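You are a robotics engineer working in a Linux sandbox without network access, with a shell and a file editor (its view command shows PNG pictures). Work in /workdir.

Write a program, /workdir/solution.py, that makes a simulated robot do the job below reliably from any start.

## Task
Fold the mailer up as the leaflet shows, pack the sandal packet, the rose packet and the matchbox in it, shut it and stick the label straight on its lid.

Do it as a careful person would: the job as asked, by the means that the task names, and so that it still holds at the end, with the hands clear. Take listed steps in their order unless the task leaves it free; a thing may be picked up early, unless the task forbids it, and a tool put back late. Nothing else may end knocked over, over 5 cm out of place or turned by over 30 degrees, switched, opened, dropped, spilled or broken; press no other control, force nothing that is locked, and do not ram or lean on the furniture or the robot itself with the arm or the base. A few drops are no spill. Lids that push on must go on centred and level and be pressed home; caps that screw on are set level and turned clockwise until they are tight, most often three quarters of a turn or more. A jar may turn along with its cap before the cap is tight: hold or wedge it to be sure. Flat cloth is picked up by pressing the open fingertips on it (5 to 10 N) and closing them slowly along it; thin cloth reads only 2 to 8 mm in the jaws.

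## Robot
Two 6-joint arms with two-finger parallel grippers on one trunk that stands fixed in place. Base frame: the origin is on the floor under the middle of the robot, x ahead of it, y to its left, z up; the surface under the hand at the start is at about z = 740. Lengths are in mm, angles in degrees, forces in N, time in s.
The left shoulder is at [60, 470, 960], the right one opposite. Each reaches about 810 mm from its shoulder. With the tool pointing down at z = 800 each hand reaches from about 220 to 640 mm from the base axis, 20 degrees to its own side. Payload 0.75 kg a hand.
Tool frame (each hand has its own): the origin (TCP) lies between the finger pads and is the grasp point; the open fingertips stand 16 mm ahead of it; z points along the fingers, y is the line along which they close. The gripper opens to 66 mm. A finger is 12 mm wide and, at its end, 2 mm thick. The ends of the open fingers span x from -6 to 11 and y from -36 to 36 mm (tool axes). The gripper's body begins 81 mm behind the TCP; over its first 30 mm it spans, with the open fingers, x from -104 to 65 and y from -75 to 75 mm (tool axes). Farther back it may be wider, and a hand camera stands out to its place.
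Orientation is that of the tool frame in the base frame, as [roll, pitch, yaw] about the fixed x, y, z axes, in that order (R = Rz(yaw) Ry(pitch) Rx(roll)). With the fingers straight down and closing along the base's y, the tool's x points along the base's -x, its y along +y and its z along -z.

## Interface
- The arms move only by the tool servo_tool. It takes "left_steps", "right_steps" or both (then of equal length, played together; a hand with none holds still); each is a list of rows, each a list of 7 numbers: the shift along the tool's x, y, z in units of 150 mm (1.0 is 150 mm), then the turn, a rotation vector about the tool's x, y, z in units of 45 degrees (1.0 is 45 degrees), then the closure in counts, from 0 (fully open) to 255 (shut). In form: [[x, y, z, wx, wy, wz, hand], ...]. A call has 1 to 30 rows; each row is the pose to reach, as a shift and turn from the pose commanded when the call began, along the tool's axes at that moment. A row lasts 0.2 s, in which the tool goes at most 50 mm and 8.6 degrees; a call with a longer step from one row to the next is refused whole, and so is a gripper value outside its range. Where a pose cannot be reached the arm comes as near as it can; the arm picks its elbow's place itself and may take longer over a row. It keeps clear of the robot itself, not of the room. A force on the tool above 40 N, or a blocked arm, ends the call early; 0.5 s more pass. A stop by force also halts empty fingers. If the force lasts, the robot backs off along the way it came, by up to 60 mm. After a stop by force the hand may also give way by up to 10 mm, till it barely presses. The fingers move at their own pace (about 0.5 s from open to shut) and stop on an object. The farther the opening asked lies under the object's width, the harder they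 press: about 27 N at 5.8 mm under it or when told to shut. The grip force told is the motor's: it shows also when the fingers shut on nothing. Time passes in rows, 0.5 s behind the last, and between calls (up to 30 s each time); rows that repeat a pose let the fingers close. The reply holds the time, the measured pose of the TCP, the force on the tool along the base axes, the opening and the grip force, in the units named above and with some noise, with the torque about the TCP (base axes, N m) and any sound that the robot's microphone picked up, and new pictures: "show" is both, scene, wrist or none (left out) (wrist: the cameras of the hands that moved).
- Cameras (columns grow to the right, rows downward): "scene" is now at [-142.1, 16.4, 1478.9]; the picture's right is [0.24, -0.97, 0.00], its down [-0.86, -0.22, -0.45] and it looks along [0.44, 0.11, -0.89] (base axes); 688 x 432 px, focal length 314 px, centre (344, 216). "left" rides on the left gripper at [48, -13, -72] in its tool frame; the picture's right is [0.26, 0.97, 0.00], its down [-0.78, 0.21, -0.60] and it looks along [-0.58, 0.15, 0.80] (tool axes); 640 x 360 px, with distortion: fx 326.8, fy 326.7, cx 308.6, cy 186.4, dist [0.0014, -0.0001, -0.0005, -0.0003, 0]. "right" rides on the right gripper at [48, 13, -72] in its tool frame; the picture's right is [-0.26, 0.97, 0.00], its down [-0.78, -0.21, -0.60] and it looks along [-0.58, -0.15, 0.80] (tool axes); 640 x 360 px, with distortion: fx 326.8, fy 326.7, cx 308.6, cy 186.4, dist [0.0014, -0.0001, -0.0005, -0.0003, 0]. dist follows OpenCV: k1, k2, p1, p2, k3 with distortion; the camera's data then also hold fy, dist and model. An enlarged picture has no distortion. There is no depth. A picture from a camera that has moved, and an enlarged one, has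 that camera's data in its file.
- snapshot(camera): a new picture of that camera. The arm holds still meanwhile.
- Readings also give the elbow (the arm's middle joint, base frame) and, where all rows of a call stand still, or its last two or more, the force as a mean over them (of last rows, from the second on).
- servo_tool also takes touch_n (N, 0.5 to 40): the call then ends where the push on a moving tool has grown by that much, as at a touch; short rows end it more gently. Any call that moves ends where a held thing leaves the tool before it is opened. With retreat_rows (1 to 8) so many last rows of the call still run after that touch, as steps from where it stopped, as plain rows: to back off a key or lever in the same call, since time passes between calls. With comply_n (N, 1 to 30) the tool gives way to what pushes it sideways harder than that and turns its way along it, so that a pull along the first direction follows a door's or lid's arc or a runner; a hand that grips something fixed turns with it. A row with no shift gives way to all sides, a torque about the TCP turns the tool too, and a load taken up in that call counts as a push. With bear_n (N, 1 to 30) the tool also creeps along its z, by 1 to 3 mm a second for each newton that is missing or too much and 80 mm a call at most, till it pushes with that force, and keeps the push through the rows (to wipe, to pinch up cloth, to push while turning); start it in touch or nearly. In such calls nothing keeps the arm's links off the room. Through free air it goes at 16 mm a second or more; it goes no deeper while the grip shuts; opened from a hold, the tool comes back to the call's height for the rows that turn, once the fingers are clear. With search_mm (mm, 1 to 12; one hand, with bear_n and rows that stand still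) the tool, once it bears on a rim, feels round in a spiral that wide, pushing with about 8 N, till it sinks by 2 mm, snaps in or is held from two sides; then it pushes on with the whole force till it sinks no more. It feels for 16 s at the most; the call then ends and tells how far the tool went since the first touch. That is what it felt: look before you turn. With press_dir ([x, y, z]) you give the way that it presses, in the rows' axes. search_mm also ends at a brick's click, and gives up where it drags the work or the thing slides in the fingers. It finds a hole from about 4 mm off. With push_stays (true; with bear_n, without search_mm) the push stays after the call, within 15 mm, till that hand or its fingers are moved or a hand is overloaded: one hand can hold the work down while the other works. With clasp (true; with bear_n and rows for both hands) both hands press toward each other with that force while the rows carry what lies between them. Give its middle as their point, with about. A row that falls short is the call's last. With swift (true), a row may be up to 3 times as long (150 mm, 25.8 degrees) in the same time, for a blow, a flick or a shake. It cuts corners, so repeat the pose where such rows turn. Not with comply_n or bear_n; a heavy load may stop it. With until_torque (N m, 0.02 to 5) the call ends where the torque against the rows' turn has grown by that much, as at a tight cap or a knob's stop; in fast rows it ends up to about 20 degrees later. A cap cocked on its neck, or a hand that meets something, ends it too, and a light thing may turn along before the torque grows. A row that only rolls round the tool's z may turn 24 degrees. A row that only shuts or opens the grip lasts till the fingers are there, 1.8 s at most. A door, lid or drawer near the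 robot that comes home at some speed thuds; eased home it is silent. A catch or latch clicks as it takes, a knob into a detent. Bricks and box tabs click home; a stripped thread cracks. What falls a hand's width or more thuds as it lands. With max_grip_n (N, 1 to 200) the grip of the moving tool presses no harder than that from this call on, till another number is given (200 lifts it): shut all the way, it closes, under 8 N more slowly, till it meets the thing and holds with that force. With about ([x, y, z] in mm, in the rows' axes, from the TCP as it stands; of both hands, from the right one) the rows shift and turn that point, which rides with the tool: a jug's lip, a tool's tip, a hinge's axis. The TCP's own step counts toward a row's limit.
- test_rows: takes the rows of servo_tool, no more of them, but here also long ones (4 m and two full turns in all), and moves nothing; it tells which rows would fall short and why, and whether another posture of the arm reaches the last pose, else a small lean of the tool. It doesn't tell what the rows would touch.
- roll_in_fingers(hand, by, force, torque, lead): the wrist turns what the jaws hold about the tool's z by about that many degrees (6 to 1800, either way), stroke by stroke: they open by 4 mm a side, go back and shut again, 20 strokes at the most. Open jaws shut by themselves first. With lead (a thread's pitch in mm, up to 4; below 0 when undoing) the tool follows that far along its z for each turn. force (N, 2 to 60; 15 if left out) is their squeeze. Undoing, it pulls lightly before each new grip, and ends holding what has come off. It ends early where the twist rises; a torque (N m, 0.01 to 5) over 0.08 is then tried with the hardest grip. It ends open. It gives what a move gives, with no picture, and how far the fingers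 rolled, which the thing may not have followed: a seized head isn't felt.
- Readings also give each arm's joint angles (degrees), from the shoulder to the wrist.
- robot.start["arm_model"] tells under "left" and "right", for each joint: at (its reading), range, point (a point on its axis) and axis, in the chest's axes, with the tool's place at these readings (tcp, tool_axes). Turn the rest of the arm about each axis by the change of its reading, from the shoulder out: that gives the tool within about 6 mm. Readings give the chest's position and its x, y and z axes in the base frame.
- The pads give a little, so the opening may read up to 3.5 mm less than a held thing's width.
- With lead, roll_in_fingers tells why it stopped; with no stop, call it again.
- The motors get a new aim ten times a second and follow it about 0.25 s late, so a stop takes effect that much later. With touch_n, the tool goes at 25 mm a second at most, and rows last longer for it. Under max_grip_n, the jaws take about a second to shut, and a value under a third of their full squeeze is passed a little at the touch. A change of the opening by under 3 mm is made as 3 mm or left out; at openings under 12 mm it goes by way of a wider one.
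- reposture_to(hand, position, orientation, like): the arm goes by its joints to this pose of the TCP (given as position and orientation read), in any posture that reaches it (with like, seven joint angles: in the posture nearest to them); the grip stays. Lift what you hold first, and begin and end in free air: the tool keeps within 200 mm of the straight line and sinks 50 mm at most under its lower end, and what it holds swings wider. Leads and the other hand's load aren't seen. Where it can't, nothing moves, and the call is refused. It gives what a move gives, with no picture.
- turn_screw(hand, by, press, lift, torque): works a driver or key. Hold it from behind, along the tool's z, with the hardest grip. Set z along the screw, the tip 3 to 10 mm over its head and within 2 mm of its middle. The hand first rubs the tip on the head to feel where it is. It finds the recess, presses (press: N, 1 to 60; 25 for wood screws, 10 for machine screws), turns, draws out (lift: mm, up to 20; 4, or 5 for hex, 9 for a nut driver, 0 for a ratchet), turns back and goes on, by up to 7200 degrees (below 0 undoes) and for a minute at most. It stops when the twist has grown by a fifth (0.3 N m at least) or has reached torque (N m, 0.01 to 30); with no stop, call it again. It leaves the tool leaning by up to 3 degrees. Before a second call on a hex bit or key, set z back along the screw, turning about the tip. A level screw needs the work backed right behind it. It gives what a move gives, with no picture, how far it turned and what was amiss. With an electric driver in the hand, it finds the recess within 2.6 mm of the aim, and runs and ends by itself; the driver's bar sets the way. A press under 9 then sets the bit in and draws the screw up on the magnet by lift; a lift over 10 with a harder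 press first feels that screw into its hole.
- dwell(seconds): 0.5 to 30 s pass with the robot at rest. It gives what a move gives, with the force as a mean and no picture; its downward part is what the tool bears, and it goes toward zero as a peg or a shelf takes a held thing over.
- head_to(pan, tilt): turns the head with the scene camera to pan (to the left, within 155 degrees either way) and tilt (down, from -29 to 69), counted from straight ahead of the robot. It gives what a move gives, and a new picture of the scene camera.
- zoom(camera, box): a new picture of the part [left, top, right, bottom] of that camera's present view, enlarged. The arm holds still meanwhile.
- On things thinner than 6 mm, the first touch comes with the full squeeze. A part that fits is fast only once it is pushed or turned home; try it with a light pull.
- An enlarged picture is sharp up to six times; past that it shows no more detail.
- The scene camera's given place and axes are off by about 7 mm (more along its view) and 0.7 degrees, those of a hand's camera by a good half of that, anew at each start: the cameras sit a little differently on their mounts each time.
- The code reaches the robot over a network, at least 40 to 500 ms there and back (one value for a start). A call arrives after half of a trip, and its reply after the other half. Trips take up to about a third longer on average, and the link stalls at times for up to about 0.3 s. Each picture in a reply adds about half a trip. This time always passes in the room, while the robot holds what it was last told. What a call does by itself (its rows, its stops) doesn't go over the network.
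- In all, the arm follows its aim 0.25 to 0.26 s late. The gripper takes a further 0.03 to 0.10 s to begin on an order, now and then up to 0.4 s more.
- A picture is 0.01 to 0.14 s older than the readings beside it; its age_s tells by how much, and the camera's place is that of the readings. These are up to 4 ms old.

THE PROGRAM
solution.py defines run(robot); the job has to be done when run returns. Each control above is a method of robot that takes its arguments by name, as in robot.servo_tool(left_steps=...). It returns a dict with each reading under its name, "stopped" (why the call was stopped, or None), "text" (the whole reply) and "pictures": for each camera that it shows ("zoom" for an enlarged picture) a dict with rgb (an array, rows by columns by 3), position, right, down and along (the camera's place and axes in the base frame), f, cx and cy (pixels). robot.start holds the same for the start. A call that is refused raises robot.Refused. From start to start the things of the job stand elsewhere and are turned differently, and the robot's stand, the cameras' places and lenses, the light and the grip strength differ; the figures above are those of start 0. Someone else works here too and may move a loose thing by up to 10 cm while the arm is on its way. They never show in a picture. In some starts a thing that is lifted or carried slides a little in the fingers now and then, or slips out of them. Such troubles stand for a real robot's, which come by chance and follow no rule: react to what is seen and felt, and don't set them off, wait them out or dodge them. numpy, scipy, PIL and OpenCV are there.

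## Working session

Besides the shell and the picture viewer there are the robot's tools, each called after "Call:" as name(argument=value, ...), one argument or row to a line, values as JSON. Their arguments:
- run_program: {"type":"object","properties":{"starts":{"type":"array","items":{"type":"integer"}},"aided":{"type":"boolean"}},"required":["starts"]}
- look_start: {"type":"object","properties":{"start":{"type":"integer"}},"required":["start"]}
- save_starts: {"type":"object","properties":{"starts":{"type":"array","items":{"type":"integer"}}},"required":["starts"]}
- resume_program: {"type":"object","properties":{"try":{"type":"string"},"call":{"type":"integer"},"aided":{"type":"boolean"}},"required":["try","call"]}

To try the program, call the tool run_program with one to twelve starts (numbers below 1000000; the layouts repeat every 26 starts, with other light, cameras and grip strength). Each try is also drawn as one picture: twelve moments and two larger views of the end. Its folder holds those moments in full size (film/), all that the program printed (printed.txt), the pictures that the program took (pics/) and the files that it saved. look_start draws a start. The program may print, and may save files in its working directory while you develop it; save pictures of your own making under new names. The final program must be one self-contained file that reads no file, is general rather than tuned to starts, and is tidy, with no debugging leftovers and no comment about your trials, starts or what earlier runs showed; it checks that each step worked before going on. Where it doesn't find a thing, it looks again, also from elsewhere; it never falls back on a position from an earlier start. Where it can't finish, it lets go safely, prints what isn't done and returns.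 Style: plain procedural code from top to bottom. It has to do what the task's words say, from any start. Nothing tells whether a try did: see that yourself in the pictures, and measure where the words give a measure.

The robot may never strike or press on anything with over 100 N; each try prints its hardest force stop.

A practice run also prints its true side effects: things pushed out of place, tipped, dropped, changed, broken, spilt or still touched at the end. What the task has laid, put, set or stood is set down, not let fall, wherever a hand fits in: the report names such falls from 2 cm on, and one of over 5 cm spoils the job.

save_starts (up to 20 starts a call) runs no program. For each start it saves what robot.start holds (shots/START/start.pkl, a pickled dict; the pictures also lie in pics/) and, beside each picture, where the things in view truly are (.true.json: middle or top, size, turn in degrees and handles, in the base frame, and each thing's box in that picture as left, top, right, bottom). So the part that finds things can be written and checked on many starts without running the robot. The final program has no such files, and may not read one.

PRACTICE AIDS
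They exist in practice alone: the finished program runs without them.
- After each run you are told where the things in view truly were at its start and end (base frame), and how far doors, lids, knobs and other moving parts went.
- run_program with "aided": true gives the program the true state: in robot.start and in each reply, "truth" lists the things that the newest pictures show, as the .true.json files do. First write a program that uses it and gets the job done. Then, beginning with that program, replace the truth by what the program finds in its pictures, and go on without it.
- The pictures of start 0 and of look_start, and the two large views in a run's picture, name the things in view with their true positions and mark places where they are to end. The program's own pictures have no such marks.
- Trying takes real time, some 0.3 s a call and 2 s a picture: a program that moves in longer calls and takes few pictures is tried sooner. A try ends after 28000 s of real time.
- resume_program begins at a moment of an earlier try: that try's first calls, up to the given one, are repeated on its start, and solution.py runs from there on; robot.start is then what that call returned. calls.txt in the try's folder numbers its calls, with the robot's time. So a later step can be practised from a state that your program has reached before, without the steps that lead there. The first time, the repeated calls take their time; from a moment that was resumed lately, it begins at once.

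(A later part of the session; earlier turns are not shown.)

```bash
cd /workdir && cat src/30_fold.py
```

```text
# ---------------------------------------------------------------- folding the tray

TRAY = vec(358, -12, -90)


def press(hand, x, y, R, opening, force, height=CARD):
    """Set the fingertips on the flat card and press it to the table."""
    pose = tip_at(at(x, y, height + corner_drop(R) + abs(R[2, 1]) * (opening / 2 + 1)), R)
    swing(hand, shifted(pose, UP * 85), opening, max_grip_n=200)
    move(hand, [shifted(pose, UP * 10)], rest=2)
    move(hand, [pose, (*pose, -UP * force)], step=4, rest=1)


def press_floor(hand, x, y, towards, opening, force):
    press(hand, x, y, leaning(towards, np.cross(towards, UP), UP - vec(*towards) * (1, 1, 0)), opening, force)


def let_go(hand):
    pose = aim_of(hand)
    move(hand, [pose, shifted(pose, UP * 8)], step=4)
    move(hand, [shifted(pose, UP * 85)])


def pry(hand, edge, out, length, mount, start, top, force):
    """Bend a flap up with one hand: one fingertip presses the card down just inside the crease, the other pinches
    the flap's edge towards it, and the hand tilts about the first."""
    out = vec(*out)
    pivot = at(*edge, CARD) - way(*out) * (length + 3.5)
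    upright, axis, down = leaning(UP, out, mount), np.cross(way(*out), UP), -UP * 13
    width = length * cos(start) + 3.5

    def pose(tilt, opening, height=0.0):
        return tip_at(pivot + UP * height, turn(axis * tilt) @ upright, -way(*out), opening)

    wide = width + 5
    swing(hand, pose(0, wide, 70), wide, max_grip_n=200)
    move(hand, [pose(2, wide, 10)], rest=2)
    move(hand, [pose(2, wide), (*pose(2, wide), down)], step=4, rest=2)
    on_card = tip_of(hand, -way(*out))[2]
    move(hand, [(*pose(-1.6, wide), down), (*pose(-5, wide, wide * sin(3.4)), down)], step=3, rest=2)
    level = atan2(tip_of(hand, way(*out))[2] - on_card, wide)
    move(hand, [(*pose(level, wide), down), (*pose(level + 0.2, wide), down)], step=3, rest=1)
    move(hand, [(*pose(level + 0.2, width), down)], opening=width - 8, rest=6, max_grip_n=force)
    pinched = opening_of(hand)
    move(hand, [(*pose(tilt, pinched), down) for tilt in np.linspace(level + 4, top, 5)], step=4)
    note("pry", level, width, pinched, opening_of(hand), S["reply"][hand + "_grasp_force"]); peek(hand)
    wait(3)
    move(hand, [pose(top, pinched, 1)], step=8, opening=pinched + 1, max_grip_n=200)
    move(hand, [pose(top, pinched + 5, 3)], opening=pinched + 5, rest=1)
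    move(hand, [pose(top * 0.6, pinched + 5, 6), pose(0, pinched + 5, 16), pose(0, pinched + 5, 70)], step=12)


def pry_front_wall():
    start = max(0, S["angles"]["front"])
    pry("left", (-35, -99), (0, -1, 0), 48, (1, 0, 0), start, *((20, 7) if start < 4 else (28, 9)))
    look({"front": (start + 8, 10)})


def front_wall_grasp(floor, wall, lean=31):
    """The left hand's pose for holding the front wall, with the floor rolled up about the back crease by an angle
    and the wall pointing at another angle, counted from the lid's way upward."""
    crease = vec(-35, 51 - 102 * cos(floor), 102 * sin(floor) + CARD / 2)
    along = vec(0, cos(wall), sin(wall))
    R = leaning(along - vec(tan(lean), 0, 0), (0, sin(wall), -cos(wall)), (-1, 0, 0))
    return tip_at(at(*(crease + along * 24)), R)


def raise_front_wall():
    """With the floor held down, lift the front wall's edge on a finger pad till it stands, and take hold of it."""
    R, inward = leaning((-0.6, -0.05, 1), (0, 1, 0), (-1, 0, 0)), way(0, 1, 0)

    def pose(angle, back=0):
        return tip_at(at(-33, -51.75 - 48 * cos(angle) - back, max(48 * sin(angle) - 12, 1 + corner_drop(R))), R, -inward, 66)

    start = S["angles"]["front"]
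    swing("left", shifted(pose(start, 7), UP * 70), 66, max_grip_n=200)
    move("left", [shifted(pose(start, 7), UP * 10), pose(start, 7)], step=10, rest=1)
    move("left", [pose(start)] + [(*pose(a), inward * 2.5) for a in np.linspace(start, 85, 13)], step=5, rest=1)
    peek("left")
    p, R = front_wall_grasp(0, 95)
    play({"left": [(joints_for("left", p + inward * o / 2, R), counts(o), np.zeros(3))
                   for o in (66, 60, 50, 40, 30, 20, 10, 0, 0, 0)]})
    peek("left")


def crease_back_wall():
    """With the lid held flat, roll the floor over it by the front wall, and back again."""
    def pose(floor, push):
        return (*front_wall_grasp(floor, 95 - floor / 4, 31 + floor / 14),
                way(0, cos(floor), -sin(floor)) * push + way(0, sin(floor), cos(floor)) * push * min(1, floor / 80))

    press("right", 62, 178, leaning((0.6, -0.05, 1), (1, 0, 0), (0, 1, 0)), 0, 14)
    move("left", [pose(floor, 2) for floor in np.linspace(7, 123, 18)], step=10, rest=1)
    peek("left")
    wait(8)
    move("left", [pose(floor, 0) for floor in np.linspace(115, 72, 5)], step=10, rest=1)
    let_go("right")
    park("right")
    move("left", [pose(floor, 0) for floor in np.linspace(65, 0, 8)], step=10, rest=1)
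    S["angles"].update(front=85, back=62)


def crease_front_wall():
    """With the floor held down, push the front wall well past upright with the nearer finger."""
    R, inward = leaning((-0.6, 0, 1), (0, 1, 0), (-1, 0, 0)), way(0, 1, 0)

    def pose(angle, push=0):
        return (*tip_at(at(-35, -52 - 34 * cos(angle), 34 * sin(angle)), R, -inward, 40), way(0, sin(angle), cos(angle)) * push)

    move("left", [aim_of("left")], opening=40, rest=2)
    move("left", [pose(a, (a - 80) / 14) for a in np.linspace(85, 130, 6)], step=6, rest=1)
    peek("left")
    wait(8)
    move("left", [pose(a) for a in np.linspace(115, 55, 4)] + [shifted(pose(55), way(-30, 0, 70))], step=10)
    S["angles"]["front"] = 76


def crease_walls():
    before, flat = dict(S["angles"]), S["angles"]["back"] < 50
    press_floor("right", *((45, 22, (0.7, 0, 1), 36) if flat else (45, 16, (0.7, 0.03, 1), 24)), 14)
    raise_front_wall()
    if flat:
        let_go("right")
        crease_back_wall()
        press_floor("right", 45, 16, (0.7, 0.03, 1), 24, 14)
    crease_front_wall()
    let_go("right")
    park(*HANDS)
    S["angles"] = before
    look({"front": (76, 15), "back": (62, 15)})


def fold_ear(hand, wall):
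    """Sweep an ear in with a fingertip, far past square, so that it springs back to about square."""
    s = -SIDE[hand]
    end, opening, lean, last = (1, 50, 0, 40) if wall == "back" else (-1, 0, 0.12, 36)
    R = leaning((0.5 * s, lean, 1), (0, 1, 0), (-s, 0, 0))

    def pose(x, y, z=17):
        return tip_at(at(s * x, end * y, z), R, way(0, end, 0), opening)

    arc = [(121, 56), (114, 41), (103, 31), (89, 28), (77, 29), (68, last - 6), (63, last)]
    swing(hand, pose(160, 78, 75), opening, max_grip_n=200)
    move(hand, [pose(146, 78, 35), pose(138, 78, 20), pose(123, 78)], step=12)
    move(hand, [pose(*p) for p in arc], step=8, rest=2)
    peek(hand)
    wait(8)
    move(hand, [pose(*p) for p in arc[-2:1:-1]] + [pose(130, 28, 30), pose(160, 28, 85)], step=12)


def open_ears(hand):
    return [wall for wall in ("back", "front") if S["angles"][f"{hand} {wall} ear"] < 72]


def fold_ears(hand):
    s, walls = -SIDE[hand], open_ears(hand)
    press_floor(other(hand), -120 * s, -8, (-0.15 * s, -0.05, 1), 60, 12)
    for wall in walls:
        fold_ear(hand, wall)
    let_go(other(hand))
    look({**{f"{hand} {wall} ear": (86, 15) for wall in walls}, **{wall: (S["angles"][wall], 6) for wall in ("front", "back")}})


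def pry_side(hand):
    s, start = -SIDE[hand], np.clip(side_fold(hand) - 1.5, 0, 12)
    pry(hand, (185 * s, -22), (s, 0, 0), 49, (0, -1, 0), start, 32 - start * 0.8, 8)
    look({hand + " top": (2, 4), hand + " inner": (9, 8)})


def raise_side(hand):
    """Lift the side's pried end on a finger pad and push its outer wall up against the ears."""
    s = -SIDE[hand]
    R, inward = leaning((0.45 * s, -0.2, 1), (1, 0, 0), (0, 1, 0)), way(-s, 0, 0)

    def pose(x, z):
        return tip_at(at(s * x, -24, z + corner_drop(R)), R, -inward, 66)

    press(other(hand), -28 * s, -6, leaning((-0.35 * s, -0.1, 1), (0, 1, 0), (-s, 0, 0)), 40, 14)
    swing(hand, pose(198, 70), 66, max_grip_n=200)
    move(hand, [pose(198, 10), pose(196, 0), (*pose(194, 0), -UP * 3)], step=6, rest=1)
    peek(hand)
    path = [(186, 0), (180, 3), (172, 14), (160, 30), (145, 44), (128, 50), (108, 46), (95, 40), (84, 38)]
    move(hand, [(*pose(x, z), inward * 1.5) for x, z in path], step=6, rest=1)
    peek(hand)
    wait(5)
    move(hand, [pose(110, 40), pose(135, 45), pose(145, 100)], step=12)
    let_go(other(hand))
    look({hand + " outer": (50, 20), hand + " top": (2, 4), hand + " inner": (12, 5), **{wall: (S["angles"][wall], 4) for wall in ("front", "back")}})


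def release(hand, opening, away):
    """Ease off, open, and take the hand that way."""
    pose = aim_of(hand)
    move(hand, [pose], step=4, rest=1)
    move(hand, [pose], opening=opening, rest=2, max_grip_n=200)
    move(hand, [shifted(pose, away)], step=15)


def pinch_front_wall(hand):
    """Take the front wall by its faces and stand it up."""
    s = -SIDE[hand]
    R = leaning((0.15 * s, -cos(87), 1), (0, 1, 0), (s, 0, 0))

    def pose(angle, z=20):
        return tip_at(at(25 * s, -51 - 30 * cos(angle), z), R)

    start = S["angles"]["front"]
    swing(hand, pose(start, 95), 34, max_grip_n=200)
    move(hand, [pose(start, 60), pose(start)], step=10, rest=1)
    move(hand, [pose(88)], opening=0, rest=5, max_grip_n=15)
    move(hand, [(*pose(88), -UP * 6)], step=4, rest=1)


def draw_back_wall(hand, goal):
    """Draw the back wall up to an angle by one fingertip on its ear's top edge, till the other fingertip comes down on
    the front ear. Returns the angle at which the wall is then seen to stand."""
    s, start = -SIDE[hand], S["angles"]["back"]

    def contact(wall, angle):
        end, t = (1, 0.15) if wall == "back" else (-1, 0.5)
        return folded(f"{hand} {wall} ear", {**S["angles"], wall: angle}, (s * (105.5 + 24.8 * t), end * (96 - 14 * t), CARD / 2))

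    a, b = contact("front", 87), contact("back", goal)
    span, middle = (b - a) * (0, 1, 1), (a[0] + b[0]) / 2 - s
    R = leaning(np.cross((1, 0, 0), unit(span)) + (0.3 * s, 0, 0), span, (-s, 0, 0))

    def pose(back, push, lift=0.0):
        b = vec(middle, *contact("back", back)[1:])
        strut = unit(vec(middle, 51, 0) - b)
        return (*tip_at(at(*(b - span / 2)) + UP * lift, R), way(*strut) * push - way(0, 1, 0) * min(push, (back - start) / 14))

    first = start - 3
    swing(hand, shifted(pose(start, 0), way(s * 30, -15, 50)), np.linalg.norm(span) - 3, max_grip_n=200)
    move(hand, [pose(first, 0, 10)], step=10, rest=2)
    trim(hand, 1)
    move(hand, [pose(first, 0), (*pose(first, 0)[:2], -UP * 5)], step=3, rest=1)
    for angles in np.linspace(start, goal - 1, 10)[1:].reshape(3, 3):
        peek(hand)
        trim(hand, 1)
        move(hand, [pose(angle, 5) for angle in angles], step=3)
    move(hand, [(*pose(goal, 0)[:2], way(0, -1.5, -8))], step=3, rest=2)
    peek(hand)
    standing = {**S["angles"], "front": 87, "back": 86}
    cam = scene_view(carried(panel_frames(S["box"], standing), FLAT_PANEL, FLAT), 18)
    fits = [fit_mailer(cam, S["box"], {**standing, "back": back}, {"back": 8, hand + " outer": 10}) for back in (86, 72)]
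    seen, angles, share = max(fits, key=lambda fit: fit[2])
    note("  stood", goal, angles["back"], share, seen - S["box"], angles[hand + " outer"])
    if not 84 < angles["back"] < 90:
        move(hand, [pose(b, 2) for b in np.linspace(80, start, 4)] + [pose(start, 0, 10)], step=5)
        move(hand, [shifted(pose(start, 0), way(s * 30, -15, 50))])
        cam = scene_view(mailer_points(), 18)
        rest = fit_mailer(cam, S["box"], {**S["angles"], "front": 87, "back": start + 4}, {"back": 8, hand + " outer": 10})[1]
        S["angles"]["back"] = np.clip(rest["back"], start, 72)
    return angles["back"]


def stand_walls(hand):
    """Get the front and back walls upright, held by that hand alone."""
    pinch_front_wall(other(hand))
    goal = 87
    for _ in range(5):
        reached = draw_back_wall(hand, goal)
        if 84 < reached < 90:
            S["angles"].update(front=87, back=86)
            return release(other(hand), 24, way(0, -15, 80))
        goal += np.clip(87 - reached, -4, 4) * (reached > 75)
    raise Failed("the back wall could not be stood upright")


def side_grasp(hand, height):
    return tip_at(at(-SIDE[hand] * 83.3, -3, height), leaning((0, -0.22, 1), (1, 0, 0), (0, -1, 0)))


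def hold_side(hand):
    """Keep the tray in place by a side that is locked."""
    swing(hand, side_grasp(hand, 85), 30, max_grip_n=200)
    move(hand, [side_grasp(hand, 60), side_grasp(hand, 20)], step=12, rest=1)
    move(hand, [side_grasp(hand, 20)], opening=0, rest=5, max_grip_n=15)
    move(hand, [(*side_grasp(hand, 20), -UP * 8)], step=4, rest=1)


def side_fold(hand):
    return S["angles"][hand + " top"] + S["angles"][hand + " inner"]


def side_is_in(hand):
    return S["angles"][hand + " outer"] > 80 and side_fold(hand) > 155


def roll_side(hand):
    """Roll the side's inner wall over the ears with one finger while the other backs the outer wall.
    Tells whether the fingers got down on both sides of the wall."""
    s = -SIDE[hand]
    R, inward = side_grasp(hand, 0)[1], way(-s, 0, 0)

    def row(outer, fold, away=0.0):
        creases = {hand + " outer": outer, hand + " top": fold / 2, hand + " inner": fold / 2}
        tip, under = folded(hand + " inner", creases, [(s * 174, -3, 0), (s * 174, -3, 1)])
        opening = min(46, np.interp(fold, (110, 145), (97, 88.5)) - s * tip[0]) if fold > 85 else 46 - away
        return (joints_for(hand, *tip_at(at(*tip) - inward * away, R, inward, opening)), counts(opening),
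                way(*(under - tip)) * 1.5 * (outer > low + 10))

    low, fold = np.clip(S["angles"][hand + " outer"] - 20, 0, 25), np.clip(side_fold(hand) + 5, 20, 80)
    start = forward(hand, row(low, fold, 24)[0] + S["offset"][hand])
    swing(hand, shifted(start, UP * 60), 22, max_grip_n=200)
    move(hand, [start], step=12)
    play({hand: [row(low, fold, away) for away in (18, 12, 6)] + [row(o, fold) for o in np.linspace(low, 72, 14)]
          + [row(o, f) for o, f in np.linspace((74, fold + 5), (86, max(60, fold + 10)), 7)]})
    peek(hand)
    for folds in (np.arange(max(65, fold + 15), 121, 4.5), np.r_[np.linspace(124, 180, 14), 180]):
        stopped = play({hand: [row(86 + max(0, f - 120) / 15, f) for f in (*folds, folds[-1])]})
        peek(hand)
        if stopped or pose_of(hand)[0][2] > aim_of(hand)[0][2] + 10:
            return False
    return True


def seat_side(hand):
    """Pinch the side's two walls lightly and slide down them, which draws the tab into its slot."""
    move(hand, [side_grasp(hand, 17)], step=4, rest=1)
    move(hand, [side_grasp(hand, 17)], opening=0, rest=8, max_grip_n=3)
    move(hand, [(*side_grasp(hand, 15), -UP * 4), (*side_grasp(hand, 7), -UP * 4)], step=1, rest=2)
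    peek(hand)


def click_side(hand):
    """Press the side's top strip down till its tab clicks home."""
    s, clicks = -SIDE[hand], S["clicks"]
    pose = tip_at(at(s * 83.3, -3, 50), leaning((0.1 * s, -0.05, 1), (0, 1, 0), (s, 0, 0)))
    swing(hand, shifted(pose, UP * 35), 16, max_grip_n=200)
    move(hand, [shifted(pose, UP * 10)], rest=2)
    move(hand, [pose], step=4)
    for force in (8, 19):
        if S["clicks"] == clicks and tip_of(hand)[2] > TABLE + 46:
            move(hand, [(*pose, -UP * force)], step=4, rest=8)
            peek(hand)
    let_go(hand)


def lock_side(hand):
    """Close one side of the tray. Till a side is locked, the other hand must hold the front and back walls upright."""
    holder, clicks, before = other(hand), S["clicks"], dict(S["angles"])
    hold_side(holder) if S["locked"] else stand_walls(holder)
    again = side_is_in(hand)
    if again:
        swing(hand, side_grasp(hand, 85), 36, max_grip_n=200)
        rolled = not move(hand, [side_grasp(hand, 60), side_grasp(hand, 16)], step=12)
    else:
        rolled = roll_side(hand)
    if rolled:
        seat_side(hand)
    release(hand, max(22, opening_of(hand)), way(0, -10, 62))
    if rolled and S["clicks"] == clicks:
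        click_side(hand)
    release(holder, 24, way(0, -12, 65)) if S["locked"] else let_go(holder)
    shut = {"front": (88, 5), "back": (88, 5), hand + " outer": (90, 8), hand + " top": (87, 15), hand + " inner": (93, 15),
            hand + " front ear": (89, 1), hand + " back ear": (89, 1)}
    S["angles"].update({name: angle for name, (angle, _) in shut.items()})
    park(*HANDS)
    S["angles"] = before
    look({**shut, **{f"{holder} {name}": (before[f"{holder} {name}"], 4) for name in ("front ear", "back ear", "outer")}})
    if side_is_in(hand) and (S["clicks"] > clicks or again):
        S["locked"].append(hand)


def shift_tray():
    """Take the tray by its right side and draw it to where it is packed and shut."""
    start, poses = S["box"], []
    hold_side("right")
    for S["box"] in np.linspace(start, TRAY, 5):
        poses.append((*side_grasp("right", 20), -UP * 2))
    move("right", poses, step=8, rest=2)
    release("right", 24, way(0, -12, 65))
    look()
```

```bash
cd /workdir && cat src/25_hand.py src/26_room.py src/70_job.py
```

```text
# ---------------------------------------------------------------- hand poses

def counts(opening):
    return int(round(np.clip(255 * (1 - opening / 66), 0, 255)))


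def opening_of(hand):
    return S["reply"][hand + "_opening"]


def leaning(towards, closing, mount):
    """Tool axes from directions in the mailer's axes: where the wrist lies from the fingertips, the line along
    which the fingers close, and the side on which the bulky camera mount is to stand."""
    R = tool_axes(-way(*towards), way(*closing))
    return R if R[:, 0] @ way(*mount) < 0 else R @ rz(180)


def tip_at(point, R, side=0, opening=0.0):
    """TCP pose that puts a fingertip (that on the side of a direction, or the middle of both) at a point."""
    finger = np.sign(R[:, 1] @ side) if np.ndim(side) else 0
    return point - R @ (TIP + vec(0, finger * opening / 2, 0)), R


def tip_of(hand, side=0):
    p, R = pose_of(hand)
    return p - tip_at(np.zeros(3), R, side, opening_of(hand))[0]


def corner_drop(R):
    """How far a fingertip's lower corner lies under the middle of its end."""
    return 5 * abs(R[2, 0])


def move(hand, poses, step=20.0, opening=None, rest=0, **options):
    grip = None if opening is None else counts(opening)
    return play({hand: rows_through(hand, poses, step, grip, rest)}, **options)


def shifted(pose, by):
    return pose[0] + by, pose[1]


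def wait(seconds):
    S["reply"] = S["robot"].dwell(seconds=seconds)


# ---------------------------------------------------------------- keeping clear of things

def arm_balls(hand, q, opening):
    """Balls that together hold a hand and its forearm: their centres and radii. q are the true joints."""
    p, R = forward(hand, q)
    balls = [(-82, 0, -100, 28), (50, -13 * SIDE[hand], -78, 14)] + [(0, 0, z, 33) for z in (-130, -165, -200)]
    for s in (1, -1):
        balls += [(2 - 3 * t, s * (opening / 2 + 2 + 12 * t), 16 - 70 * t, 4 + 16 * t) for t in (0.05, 0.2, 0.4, 0.65, 1)]
        balls += [(0, s * y, z, 22) for y in (20, 55) for z in (-88, -110)]
    if hand == "right" and S["carrying"] in GOODS:
        balls += [(x, 0, 12, 24) for x in (-20, 20)]
    if hand == "left" and S["carrying"] == "label":
        balls += [(x, 0, z, 18) for x in (-20, 20) for z in (35, 75)]
    balls, fore = np.array(balls), (rz(q[0]) @ ry(q[1] + q[2] - 90))[:, 0]
    forearm = p - R[:, 2] * HAND - np.outer(np.arange(35, FOREARM, 35), fore)
    return np.vstack([p + balls[:, :3] @ R.T, forearm]), np.r_[balls[:, 3], np.full(len(forearm), 34)]


def balls_now(hand):
    return arm_balls(hand, S["aim"][hand] + S["offset"][hand], 66 * (1 - S["grip"][hand] / 255))


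def block_points(pose, size, shift=(0, 0, 0)):
    """Points all through a block that stands on the table."""
    axes = [np.linspace(-a / 2, a / 2, int(a / 9) + 2) for a in size]
    return place(pose, np.stack(np.meshgrid(*axes), -1).reshape(-1, 3) + (0, 0, size[2] / 2) + shift)


def mailer_points():
    return carried(panel_frames(S["box"], S["angles"]), FLAT_PANEL, FLAT)


def obstacles(without=None, mailer=True):
    goods = [block_points(pose, GOODS[name]) for name, pose in S["goods"].items() if name not in (without, S["carrying"])]
    return cKDTree(np.vstack([S["clutter"], *goods] + [mailer_points()] * mailer))


def room_for(hand, q, opening, things):
    """How far the hand, at these joints, keeps from the things, the robot's plate and the other arm."""
    centres, radii = arm_balls(hand, q + S["offset"][hand], opening)
    others, other_radii = balls_now(other(hand))
    plate = np.hypot(np.maximum(centres[:, 0] - 190, 0), np.maximum(centres[:, 2] - 830, 0))
    arm = (np.linalg.norm(centres[:, None] - others, axis=2) - other_radii).min(1)
    return (np.min([things.query(centres, distance_upper_bound=80)[0], plate, arm, centres[:, 2] - TABLE + 8], 0) - radii).min()


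def plan_swing(hand, goal, opening):
    """A path of the joints to a goal, bowed upward, inward or aside as little as it takes to keep clear."""
    start, things, t = S["aim"][hand], obstacles(), np.linspace(0, 1, 41)[:, None]
    ends = [(forward(hand, q)[0], room_for(hand, q, opening, things)) for q in (start, goal)]
    bows = [vec(aside * SIDE[hand], -up - inward / 2, inward, 0, up / 2, 0)
            for up in (0, 5, 10, 17, 26, 36) for inward in (0, 14, 30) for aside in (0, 8, 18, 32)]
    best = (-np.inf, None)
    for bow in sorted(bows, key=np.linalg.norm):
        path = start + (goal - start) * t * t * (3 - 2 * t) + np.sin(np.pi * t) * bow
        path = np.clip(path, np.minimum(JOINT_LOW + 3, np.minimum(start, goal)), np.maximum(JOINT_HIGH - 3, np.maximum(start, goal)))
        spare = np.inf
        for q in path[1:-1]:
            p = forward(hand, q)[0]
            wanted = min(22, *[room - 3 + 0.2 * np.linalg.norm(p - end) for end, room in ends])
            spare = min(spare, room_for(hand, q, opening, things) - wanted)
            if spare <= best[0]:
                break
        if spare > best[0]:
            best = (spare, path)
        if spare >= 0:
            break
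    if best[0] < 0: note("  tight swing", hand, best[0], [e[1] for e in ends])
    return best[1]


def swing(hand, pose, opening=None, rest=0, **options):
    """Take the hand through the air to a pose."""
    now, S["trim"][hand] = 66 * (1 - S["grip"][hand] / 255), np.zeros(6)
    path = plan_swing(hand, joints_for(hand, *pose), now if opening is None else max(now, opening))
    return play({hand: rows_along(hand, path, None if opening is None else counts(opening), rest)}, **options)


def park(*hands):
    for hand in sorted(hands, key=lambda hand: -aim_of(hand)[0][2]):
        if np.linalg.norm(aim_of(hand)[0] - parked(hand)[0]) > 20:
            swing(hand, parked(hand))


def other(hand):
    return HANDS[hand == "left"]


# ---------------------------------------------------------------- looking

def scene_view(points, margin=12):
    return dict(zoom_on(points, margin), arms=[balls_now(hand) for hand in HANDS])


def whole_table():
    return scene_view([(x, y, TABLE) for x in (220, 700) for y in (-360, 400)], 0)


def hand_view(hand):
    """The newest picture of a hand's camera, with the camera's true pose."""
    p, R = pose_of(hand)
    centres, radii = arm_balls(hand, read_joints(S["reply"], hand) + S["offset"][hand], opening_of(hand))
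    fingers, mount = (centres - p) @ R[:, 2] > -40, S["mount"][hand]
    return dict(S["reply"]["pictures"][hand], p=p + R @ mount["p"], R=R @ mount["R"], arms=[(centres[fingers], radii[fingers])])


def look(doubts=None):
    """With the hands out of the way, find the mailer again, and the angles of those creases that are in doubt.
    doubts gives each one's likely angle and by how much that may be off."""
    park(*HANDS)
    doubts = {**{name: (S["angles"][name], 1.5) for name in ("front", "back")}, **(doubts or {})}
    before, spreads = S["box"], {name: spread for name, (_, spread) in doubts.items()}
    guesses = [{**S["angles"], **{name: angle for name, (angle, _) in doubts.items()}}, S["angles"]]
    for attempt in range(3):
        if attempt:
            S["angles"] = guesses[attempt - 1]
            S["box"] = search_mailer(whole_table())[0]
        S["angles"] = guesses[0]
        cam, fits = scene_view(mailer_points(), 18), []
        for angles in guesses:
            fits.append(fit_mailer(cam, S["box"], angles, spreads))
            if fits[-1][2] > 0.85:
                break
        pose, angles, share = max(fits, key=lambda fit: fit[2])
        if share > 0.55:
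            S["box"], S["angles"] = vec(*pose[:2], wrap(pose[2] + 90) - 90), angles
            note("look", [round(float(f[2]), 2) for f in fits], seen_against_truth(spreads))
            return
        note("  lost %.2f" % share, pose, angles_now())
        S["box"] = before
    raise Failed("the mailer was lost from sight")


def find_on_table(name, near=None):
    """Measure a good or the label in a close view; look for it all over the table if it is not near that pose."""
    base = FEEDER_TOP if name == "label" else CARD / 2
    sides = [(130, 450), (-60, 300)] if name == "label" else [(-400, 40), (-140, 300), (-540, -160)]
    for side in [None] + sides + sides[:1]:
        if side:
            near = find_thing(scene_view([(x, y, TABLE + base) for x in (260, 700) for y in side], 0), name, base, least=0.45)
        if near is not None:
            pose = find_thing(scene_view(block_corners(near, SIZES[name], base)), name, base, near, 0.6)
            note(name, S["share"], thing_against_truth(name, pose))
            if pose is not None:
                return vec(*pose[:2], wrap(pose[2] + 90, 180) - 90)
    raise Failed(f"the {name} was not found")


def find_clutter():
    """Note where the things stand that are no part of the job: whatever is not the table's colour, and the feeder."""
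    cam, pitch = scene_view([(x, y, TABLE) for x in (250, 720) for y in (-500, 320)], 0), 5
    plan = from_above(cam, (250, 720), (-500, 320), pitch, TABLE)
    hue, saturation, _ = cv2.cvtColor(plan.astype(np.float32), cv2.COLOR_RGB2HSV).transpose(2, 0, 1)
    vivid = (abs(hue - 195) > 38) & (saturation > 0.33)
    v, u = np.nonzero(cv2.morphologyEx(((warmth(plan)[1] > -0.015) | vivid).astype(np.uint8), cv2.MORPH_OPEN, np.ones((3, 3))))
    spots = np.c_[250 + u * pitch, -500 + v * pitch, u * 0 + TABLE]
    feeder = np.vstack([block_points(S["label"], (120, 118, FEEDER_TOP), (0, 42, 0)),
                        block_points(S["label"], (60, 24, 1), (0, -28, FEEDER_TOP))])
    known = np.vstack([mailer_points(), feeder] + [block_points(pose, GOODS[name]) for name, pose in S["goods"].items()])
    spots = spots[cKDTree(project(cam, known)).query(project(cam, spots))[0] > 12 * cam["f"] / 900]
    S["clutter"] = np.vstack([spots + UP * z for z in (8, 28, 46)] + [feeder])


# ---------------------------------------------------------------- the job

def until(done, step, trouble, tries=3):
    """Repeat a step till what is seen and heard bears it out."""
    for _ in range(tries):
        if not done():
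            step()
    if not done():
        raise Failed(trouble)


def angle(name):
    return S["angles"][name]


def survey_table():
    calibrate()
    look()
    S["label"] = find_on_table("label")
    find_goods(GOODS)
    find_clutter()
    checkpoint("seen")


def start_front_wall():
    set_out()
    checkpoint("set")
    pry_front_wall()


def fold_walls():
    until(lambda: angle("front") > 13, start_front_wall, "the front wall could not be lifted", 8)
    checkpoint("pried")
    until(lambda: angle("front") > 62 and angle("back") > 50, crease_walls, "the front and back walls do not stand")
    checkpoint("walls")
    for hand in HANDS:
        until(lambda: not open_ears(hand), lambda: fold_ears(hand), f"the {hand} ears are not folded in")
        checkpoint("ears")


def stand_side(hand):
    pry_side(hand)
    if side_fold(hand) > 8:
        raise_side(hand)


def raise_sides():
    for hand in HANDS:
        until(lambda: angle(hand + " outer") > 35, lambda: stand_side(hand), f"the {hand} side does not stand", 8)
        checkpoint("side up")


def lock_sides():
    for hand in HANDS[::-1]:
        until(lambda: hand in S["locked"], lambda: lock_side(hand), f"the {hand} side is not locked", 2)
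        checkpoint("locked")


def pack_goods():
    until(lambda: np.linalg.norm((S["box"] - TRAY) * (1, 1, 2)) < 14, shift_tray, "the tray could not be drawn into reach")
    for name in GOODS:
        until(lambda: name in S["packed"], lambda: pack(name), f"the {name} is not packed", 6)
    checkpoint("packed")


def shut_mailer():
    for hand in HANDS:
        until(lambda: angle(hand + " wing") > 84, lambda: crease_wing(hand), f"the lid's {hand} wing is not folded")
    checkpoint("wings")
    shut_lid()
    if not lid_is_shut():
        raise Failed("the lid does not stay shut")
    checkpoint("shut")


def label_mailer():
    until(lambda: S["box"][0] > 403, slide_shut_box, "the shut mailer could not be slid")
    checkpoint("slid")
    until(lambda: S["stuck"] is not None, stick_label, "the label is not on the lid")
    checkpoint("labelled")
```

```bash
cd /workdir && cat src/40_pack.py src/50_shut.py src/22_track.py
```

```text
# ---------------------------------------------------------------- the goods

BERTHS = {"sandal packet": -44, "rose packet": 44, "matchbox": 0}
GENTLE = 9
ALL_HOLDS = sorted(((flip, lean, sideways) for flip in (0, 1) for lean in range(-40, 41, 5) for sideways in (0, -8, 8, -14, 14)),
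                   key=lambda hold: abs(hold[1]) + 3 * abs(hold[2]))
PACKING_HOLDS = [(flip, lean, 0) for lean in (15, 20, 25, 10) for flip in (0, 1)]


def good_grasp(pose, hold, height=0.0):
    """TCP pose that holds a good across its width. hold is (half turns, lean along it, lean across it)."""
    flip, lean, sideways = hold
    R = rz(pose[2] + 180 * flip) @ ry(sideways) @ rx(lean) @ tool_axes(-UP, vec(1, 0, 0))
    return tip_at(place(pose, (0, 0, height + 8 + 10 * abs(sin(sideways)))), R)


def can_hold(name, pose, hold, things):
    return (all(reachable("right", *good_grasp(pose, hold, z)) for z in (0, 60))
            and room_for("right", joints_for("right", *good_grasp(pose, hold)), GOODS[name][0] + 14, things) > 2)


def holds_for(name, pose, holds):
    things = obstacles(name)
    return (hold for hold in holds if can_hold(name, pose, hold, things))


def pick(name, hold):
    """Lift a good, if the hand's camera still shows it in its place. Tells whether it is in the hand."""
    pose, (width, _, height) = S["goods"][name], GOODS[name]
    swing("right", good_grasp(pose, hold, 60), width + 16, max_grip_n=200)
    move("right", [good_grasp(pose, hold, height + 4)], step=12, rest=2, show="wrist")
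    trim("right")
    seen = find_thing(hand_view("right"), name, CARD / 2, pose, 0.45)
    note("  hover", name, S["share"], None if seen is None else seen - pose)
    if seen is not None and np.linalg.norm(seen - pose) < 9:
        move("right", [good_grasp(pose, hold)], step=8, rest=2)
        move("right", [good_grasp(pose, hold)], opening=0, rest=6, max_grip_n=GENTLE)
        note(name, state("right"), S["reply"]["right_grasp_force"])
        S["carrying"] = name
        move("right", [good_grasp(pose, hold, 6), good_grasp(pose, hold, 30)], step=10)
    return still_holds(name)


def still_holds(name):
    if S["carrying"] and S["reply"]["right_grasp_force"] < 2:
        wait(1.5)
    if abs(opening_of("right") - GOODS[name][0]) > 6:
        S["carrying"] = None
    return S["carrying"] == name


def set_down(name, pose, hold, floor, slack):
    """Lower the held good till it stands on a floor at that height, open by some slack, and lift the hand."""
    move("right", [good_grasp(pose, hold, floor + 26)], step=10, rest=1)
    trim("right")
    move("right", [good_grasp(pose, hold, floor + 1), (*good_grasp(pose, hold, floor - 0.5), -UP)], step=5, rest=2)
    note(name, state("right"))
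    S["carrying"], S["goods"][name] = None, pose
    move("right", [good_grasp(pose, hold, floor)], opening=GOODS[name][0] + slack, rest=2, max_grip_n=200)
    move("right", [good_grasp(pose, hold, z) for z in (20, 64)], step=12)


def find_goods(names):
    park(*HANDS)
    for name in names:
        S["goods"][name] = find_on_table(name, S["goods"].get(name))


def berth(x, y=4):
    return vec(*at(x, y, 0)[:2], S["box"][2])


def is_packed(name):
    """Whether the good's colour shows inside the tray."""
    inside = place(S["box"], [(x, y, GOODS[name][2]) for x in range(-76, 77, 3) for y in range(-46, 47, 3)])
    cam = scene_view(inside)
    area = np.nansum(sample(likeness(cam["rgb"], name), project(cam, inside))) * 9
    note("  packed?", name, area / GOODS[name][0] / GOODS[name][1], goods_in_box())
    return area > 0.45 * GOODS[name][0] * GOODS[name][1]


def pack(name):
    """Carry a good over the tray's right side into its berth. The hand leans away from the wall beside the berth."""
    find_goods([name])
    hold = next(holds_for(name, S["goods"][name], PACKING_HOLDS), None)
    if hold is None:
        put_aside(name)
    elif pick(name, hold):
        side, level = np.sign(BERTHS[name]), (0, *hold[1:])
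        leant, goal = (0, hold[1], -10 * side), berth(BERTHS[name])
        swing("right", good_grasp(berth(150, -10), level, 32))
        if still_holds(name):
            move("right", [good_grasp(berth(135, -10), level, 58), good_grasp(berth(50), level, 58), good_grasp(goal, leant, 58)], step=25)
        if still_holds(name):
            set_down(name, goal, leant, CARD + 1.5 * abs(side), 7 if side else 3.5)
    look()
    if is_packed(name):
        S["packed"].append(name)
        del S["goods"][name]


# ---------------------------------------------------------------- the lid

HELD_LID = -7
LID_TOP = 49.0


def on_lid(x, along, lid=HELD_LID):
    """A point in the lid's plane, so far from its hinge, in the mailer's axes."""
    return folded("lid", {**S["angles"], "lid": lid}, (x, 99 + along, CARD / 2))


def hold_lid(hand):
    """Pinch the upright lid from above and press the tray to the table by it."""
    s = -SIDE[hand]
    R = leaning((0.65 * s, 0, 1), (0, 1, 0), (s, 0, 0))
    pose = tip_at(at(*on_lid(20 * s, 84, S["angles"]["lid"] - 2)), R)
    swing(hand, shifted(pose, -R[:, 2] * 90), 34, max_grip_n=200)
    move(hand, [pose], step=12, rest=2)
    move(hand, [pose], opening=0, rest=3)
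    pose = tip_at(at(*on_lid(20 * s, 84)), turn(way(1, 0, 0) * HELD_LID) @ R)
    move(hand, [pose, (*pose, way(*unit(on_lid(0, 0) - on_lid(0, 50))) * 10)], step=4, rest=1)


def withdraw(hand, opening, distance):
    release(hand, opening, -aim_of(hand)[1][:, 2] * distance)


def crease_wing(hand):
    """Sweep a wing of the held lid in with the closed fingertips, far past square."""
    s, name = -SIDE[hand], hand + " wing"
    last = 152 if S["angles"][name] < 60 else 152 + 1.6 * (90 - S["angles"][name])

    def pose(wing, off=0.0, up=0.0):
        spot = folded(name, {**S["angles"], "lid": HELD_LID, name: wing}, (s * 106, 171, -4 - off))
        R = leaning((s * 0.5, -0.4 * np.clip((wing - 60) / 80, 0, 1), 1), (0, 1, 0), (-s, 0, 0))
        return tip_at(at(*spot) + UP * up, R)

    hold_lid(other(hand))
    swing(hand, shifted(pose(0, 22), way(s * 50, 0, 30)), 0, max_grip_n=200)
    move(hand, [pose(0, 22), pose(0, 5)], step=10)
    move(hand, [(*pose(w), way(-s * sin(w), -cos(w), 0) * 1.4) for w in np.linspace(0, min(last, 166), 11)], step=6, rest=1)
    peek(hand)
    wait(8)
    move(hand, [pose(w) for w in (130, 110, 90)] + [pose(75, 10), pose(75, 60, 30)], step=12)
    before, S["angles"][name] = S["angles"][name], 90
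    park(hand)
    withdraw(other(hand), 30, 90)
    park(other(hand))
    S["angles"][name] = before
    look({name: (90, 15), "lid": (S["angles"]["lid"], 4)})


def turn_tuck():
    """Take the tuck flap by its faces and turn it forward about its crease, leaning on the lid meanwhile."""
    def pose(tuck, lid):
        a, b = folded("tuck", {**S["angles"], "lid": lid, "tuck": tuck}, [(30, 212, CARD / 2), (30, 222, CARD / 2)])
        return tip_at(at(*a), leaning(b - a + (2, 0, 0), np.cross(b - a, (1, 0, 0)), (-1, 0, 0)))

    first, lid = S["angles"]["tuck"], S["angles"]["lid"]
    start = pose(first, lid)
    swing("right", shifted(start, -start[1][:, 2] * 50), 36, max_grip_n=200)
    move("right", [start], step=10, rest=2)
    move("right", [start], opening=0, rest=3)
    move("right", [(*start, -UP * 7)], step=4)
    move("right", [(*pose(tuck, max(HELD_LID, lid - 2 - (tuck - first) / 4)), way(0, -0.1, -1) * 7)
                   for tuck in np.linspace(first, 100, 11)[1:]], step=8, rest=1)
    S["angles"].update(lid=HELD_LID, tuck=100)
    peek("right")


def corner_row(lid, tuck, lean, sideways, reach, push, wider=0.0):
    """A row in which the left fingertips pinch lid and tuck flap from outside, the front one so far from their crease."""
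    creases = {**S["angles"], "lid": lid, "tuck": tuck}
    front = folded("tuck", creases, (-15, 198 + reach, 0))
    normal, closing, back = vec(0, cos(lid), sin(lid)), vec(0, cos(lean), sin(lean)), vec(0, -sin(lean), cos(lean))
    opening = (folded("lid", creases, (-15, 150, 0)) - front) @ normal / (closing @ normal)
    R = leaning(back - vec(tan(sideways), 0, 0), closing, (1, 0, 0))
    tips = at(*(front + closing * (opening - wider) / 2 + back * 5 * abs(sin(sideways))))
    return joints_for("left", *tip_at(tips, R)), counts(opening + wider), way(0, *push)


def take_corner():
    """Take the tuck flap over with the left hand: one finger behind the lid, the other rolling the flap down."""
    def row(tuck, push=0.0):
        return corner_row(HELD_LID, tuck, -15, 37, 33, (0, -push))

    start = forward("left", row(100)[0] + S["offset"]["left"])
    swing("left", shifted(start, way(-40, 0, 65)), 44, max_grip_n=200)
    move("left", [shifted(start, UP * 14), shifted(start, UP * 3)], step=8)
    play({"left": [row(100)] * 2 + [row(103, 1)] * 2})
    peek("left")
    withdraw("right", 14, 55)
    play({"left": [row(tuck, 1.5) for tuck in np.linspace(106, 125, 7)]})
    peek("left")
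    S["angles"]["tuck"] = 125
    move("right", [shifted(aim_of("right"), way(130, 0, 70))], step=30)
    park("right")


def lower_lid():
    """Lower the lid with its tuck flap pinched in, till the flap is well inside the front wall. Then let the flap go
    and press the lid home with the other finger."""
    def row(lid):
        lean, sideways, reach = (np.interp(lid, (HELD_LID, 25, 73), ends) for ends in ((-15, 10, 40), (37, 15, -5), (33, 32, 25)))
        return corner_row(lid, 125, lean, sideways, reach, vec(sin(lid), -cos(lid)) * 1.5 - vec(cos(lid), sin(lid)) * 0.6)

    def pose(lid, lean, opening):
        R = leaning((0.1, -tan(lean), 1), (0, cos(lean), sin(lean)), (1, 0, 0))
        return tip_at(at(*folded("lid", {**S["angles"], "lid": lid}, (-15, 198 - 24, 0))), R, way(0, 1, 0), opening)

    play({"left": [row(lid) for lid in np.linspace(HELD_LID, 73, 30)]})
    peek("left")
    play({"left": [(joints_for("left", *pose(73, lean, o)), counts(o), -UP * 0.6)
                   for lean, o in ((37, 30), (32, 33), (27, 37), (22, 42), (17, 48), (12, 52), (8, 52))]})
    peek("left")
    move("left", [(*pose(lid, lean, 52), -UP * 1.5) for lid, lean in np.linspace((76, 4), (88, -8), 5)], step=5, rest=1)
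    peek("left")
    if pose_of("left")[0][2] < aim_of("left")[0][2] + 8:
        move("left", [(*pose(91, -8, 52), -UP * 7)], step=2, rest=2)
        peek("left")
        wait(8)
    let_go("left")


def lid_is_shut():
    """Whether the mailer's top is one even face: a lid that stands ajar shows its crease or a gap right across it."""
    top = place(S["box"], [[(x, y, LID_TOP) for x in range(-70, 71, 2)] for y in range(-43, 44)])
    cam = scene_view(top.reshape(-1, 3), 18)
    light = np.log(sample(warmth(cam["rgb"])[2], project(cam, top)) + 30)
    step = abs(np.median(light[3:] - light[:-3], 1)).max()
    note("  lid step", round(float(step), 3), angles_now())
    return step < 0.1


def shut_lid():
    turn_tuck()
    take_corner()
    lower_lid()
    S["angles"].update(lid=50, tuck=75)
    park("left")
    S["angles"].update(lid=91, tuck=88)
    look()


# ---------------------------------------------------------------- the mailer in a picture

def list_rims():
    """Points round all panels: each one's panel, place in the flat blank, way outward, and whether it is on a cut."""
    rows = []
    for k, (name, (_, _, _, outline)) in enumerate(PANELS.items()):
        creases = [panel[1:3] for other, panel in PANELS.items() if name in (other, panel[0]) and panel[0]]
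        for p, n in zip(*edge_samples(np.array(outline, float), 5.0, 7.0)):
            rows.append((k, *p[:2], CARD / 2, *n, all(abs((p[:2] - spot) @ out) > 1 for spot, out in creases)))
    rows = np.array(rows)
    return rows[:, 0].astype(int), rows[:, 1:4], rows[:, 4:7], rows[:, 7] > 0


def map_panels():
    chart = np.full((400, 400), 255, np.uint8)
    for k, (_, _, _, outline) in enumerate(PANELS.values()):
        cv2.fillPoly(chart, [np.round(np.array(outline) + (200, 120)).astype(np.int32)], k)
    return chart


RIM_PANEL, RIM_POINTS, RIM_OUTWARD, RIM_CUT = list_rims()
PANEL_CHART = map_panels()
GRID = np.argwhere(PANEL_CHART[::7, ::7] < 255) * 7
FLAT_PANEL = np.r_[RIM_PANEL, PANEL_CHART[GRID[:, 0], GRID[:, 1]]]
FLAT = np.r_[RIM_POINTS, np.c_[GRID[:, ::-1] - (200, 120), np.zeros(len(GRID))]]


def panel_frames(pose, angles):
    """The turns and shifts that take each panel's points from the flat blank to the base frame."""
    frames = {"floor": (rz(pose[2]), vec(pose[0], pose[1], TABLE))}
    for name, (parent, crease, out, _) in list(PANELS.items())[1:]:
        pivot, M = vec(*crease, CARD / 2), turn(vec(out[1], -out[0], 0) * angles[name])
        frames[name] = frames[parent][0] @ M, frames[parent][0] @ (pivot - M @ pivot) + frames[parent][1]
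    return np.array([f[0] for f in frames.values()]), np.array([f[1] for f in frames.values()])


def carried(frames, panels, points):
    return np.einsum("nij,nj->ni", frames[0][panels], points) + frames[1][panels]


def mailer_mask(cam, frames):
    mask = np.zeros(cam["rgb"].shape[:2], np.uint8)
    for (_, _, _, outline), M, shift in zip(PANELS.values(), *frames):
        for z in (0, CARD):
            corners = project(cam, np.c_[outline, np.full(len(outline), z)] @ M.T + shift)
            cv2.fillPoly(mask, [np.round(corners * 16).astype(np.int32)], 1, shift=4)
    return cv2.morphologyEx(mask, cv2.MORPH_CLOSE, np.ones((7, 7), np.uint8))


def hidden_by_mailer(cam, frames, points):
    hidden = np.zeros(len(points), bool)
    for k, (M, shift) in enumerate(zip(*frames)):
        eye, ends = (cam["p"] - shift) @ M - UP * CARD / 2, (points - shift) @ M - UP * CARD / 2
        crossing = eye + (ends - eye) * (eye[2] / (eye[2] - ends[:, 2:] + 1e-9))
        u, v = np.clip(crossing[:, :2] + (200, 120), 0, 399).astype(int).T
        hidden |= (ends[:, 2] * np.sign(eye[2]) < -1) & (PANEL_CHART[v, u] == k)
    return hidden


def in_view(cam, uv):
    """Which pixels lie in the picture and are not covered by an arm."""
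    inside = np.all((uv > 4) & (uv < vec(*cam["rgb"].shape[1::-1]) - 5), 1)
    for centres, radii in cam.get("arms", ()):
        sizes = cam["f"] * radii / ((centres - cam["p"]) @ cam["R"][:, 2])
        inside &= np.all(np.linalg.norm(uv[:, None] - project(cam, centres), axis=2) > sizes + 3, 1)
    return inside


def rim_normals(cam, frames):
    """The rim points' pixels, the rims' normals there, and whether a rim is seen from the side well enough."""
    uv = project(cam, carried(frames, RIM_PANEL, RIM_POINTS))
    along = project(cam, carried(frames, RIM_PANEL, RIM_POINTS + np.cross(RIM_OUTWARD, UP))) - uv
    length = np.linalg.norm(along, axis=1, keepdims=True)
    return uv, along[:, ::-1] * (1, -1) / (length + 1e-9), length[:, 0] > 0.3 * np.median(length)


def outline_marks(cam, frames, images, reach):
    """Points on the mailer's outline: their panels, places in the flat blank, normals, where they were found, and if."""
    uv, normals, clear = rim_normals(cam, frames)
    thick = ((project(cam, carried(frames, RIM_PANEL, RIM_POINTS + UP * CARD / 2)) - uv) * normals).sum(1)
    mask = mailer_mask(cam, frames).astype(float)
    ahead, behind = (sample(mask, uv + sign * normals * (abs(thick)[:, None] + 2.5)) for sign in (1, -1))
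    keep, sign = (abs(behind - ahead) > 0.9) & clear & in_view(cam, uv), np.sign(behind - ahead)
    points, normals = (RIM_POINTS + np.outer(np.sign(thick) * sign, UP) * CARD / 2)[keep], (normals * sign[:, None])[keep]
    found, ok = card_edges(images, project(cam, carried(frames, RIM_PANEL[keep], points)), normals, reach)
    return RIM_PANEL[keep], points, normals, found, ok


def flute_marks(cam, frames, images, reach):
    """The same for cut edges that face the camera, which the pattern of their flutes tells from shadows."""
    uv, normals, clear = rim_normals(cam, frames)
    points = carried(frames, RIM_PANEL, RIM_POINTS)
    facing = ((carried(frames, RIM_PANEL, RIM_POINTS + RIM_OUTWARD) - points) * (cam["p"] - points)).sum(1)
    keep = RIM_CUT & clear & (facing > 0.6 * np.linalg.norm(cam["p"] - points, axis=1)) & ~hidden_by_mailer(cam, frames, points)
    keep &= in_view(cam, uv)
    uv, normals, offsets = uv[keep], normals[keep], np.arange(-reach, reach + 0.01, 0.5)
    line = uv[:, None] + offsets[None, :, None] * normals[:, None]
    patch = sample(cam["rgb"][..., 0].astype(np.float32), line[:, :, None] + np.arange(-6, 7)[:, None] * (normals[:, ::-1] * (1, -1))[:, None, None])
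    ripple = np.median(abs(patch[..., 4:] - 2 * patch[..., 2:-2] + patch[..., :-4]), 2) / (patch.mean(2) + 30)
    shift, strength = strongest(np.nan_to_num(ripple * (sample(images[1], line) > 0.08)), offsets)
    return RIM_PANEL[keep], RIM_POINTS[keep], normals, uv + shift[:, None] * normals, strength > 0.15


def fit_mailer(cam, pose, angles, doubts, reaches=(24, 12, 6, 3)):
    """The mailer's pose, and the angles of the creases named in doubts (each with its spread), that fit its edges.
    Also the share of its outline that was found where it should be."""
    images, names = warmth(cam["rgb"]), list(doubts)
    start = np.r_[pose, [angles[name] for name in names]]
    x, spread, share = start, np.r_[30, 30, 10, list(doubts.values())], 0.0

    def frames_of(x):
        return panel_frames(x, {**angles, **dict(zip(names, x[3:]))})

    for reach in reaches:
        outline, flutes = (marks(cam, frames_of(x), images, reach) for marks in (outline_marks, flute_marks))
        panels, points, normals, found = (np.concatenate([a[outline[4]], b[flutes[4]]]) for a, b in zip(outline[:4], flutes))
        if outline[4].sum() < 20:
            return pose, angles, 0.0

        def misfit(x):
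            return np.r_[((project(cam, carried(frames_of(x), panels, points)) - found) * normals).sum(1), (x - start) / spread * 2]

        def loss(z):
            return np.where(np.arange(len(z)) < len(panels), [np.log1p(z), 1 / (1 + z), -1 / (1 + z)**2], [z, z * 0 + 1, z * 0])

        fit = least_squares(misfit, x, loss=loss, f_scale=max(0.8, reach / 4), xtol=1e-4, max_nfev=15)
        x, share = fit.x, (abs(fit.fun[:outline[4].sum()]) < 1.5).sum() / len(outline[4])
    return x[:3], {**angles, **dict(zip(names, x[3:]))}, share


def search_mailer(cam):
    """Rough pose of the mailer, folded as last seen, and how well the picture bears it out (0 to 1)."""
    pitch, x0, y0, size = 4.0, 60, -460, 72
    share = warmth(from_above(cam, (x0, 900), (y0, 560), pitch, TABLE))[1]
    votes = ((share > 0.09) & (share < 0.36)).astype(np.float32) - (share < -0.02)
    best = (-1, None)
    for yaw in range(-180, 180, 3):
        shape = np.zeros((2 * size + 1, 2 * size + 1), np.uint8)
        for (_, _, _, outline), M, shift in zip(PANELS.values(), *panel_frames(vec(*S["box"][:2], yaw), S["angles"])):
            rays = np.c_[outline, np.zeros(len(outline))] @ M.T + shift - cam["p"]
            shadow = cam["p"][:2] + rays[:, :2] * (TABLE - cam["p"][2]) / rays[:, 2:]
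            cv2.fillPoly(shape, [np.round(((shadow - S["box"][:2]) / pitch + size) * 16).astype(np.int32)], 1, shift=4)
        band = cv2.dilate(shape, np.ones((9, 9), np.uint8)) - shape
        kernel = (shape / shape.sum() - band / band.sum()).astype(np.float32) / 2
        _, score, _, (u, v) = cv2.minMaxLoc(cv2.filter2D(votes, -1, kernel, borderType=cv2.BORDER_CONSTANT))
        if score > best[0]:
            best = (score, vec(x0 + u * pitch, y0 + v * pitch, yaw))
    return best[1], best[0]
```

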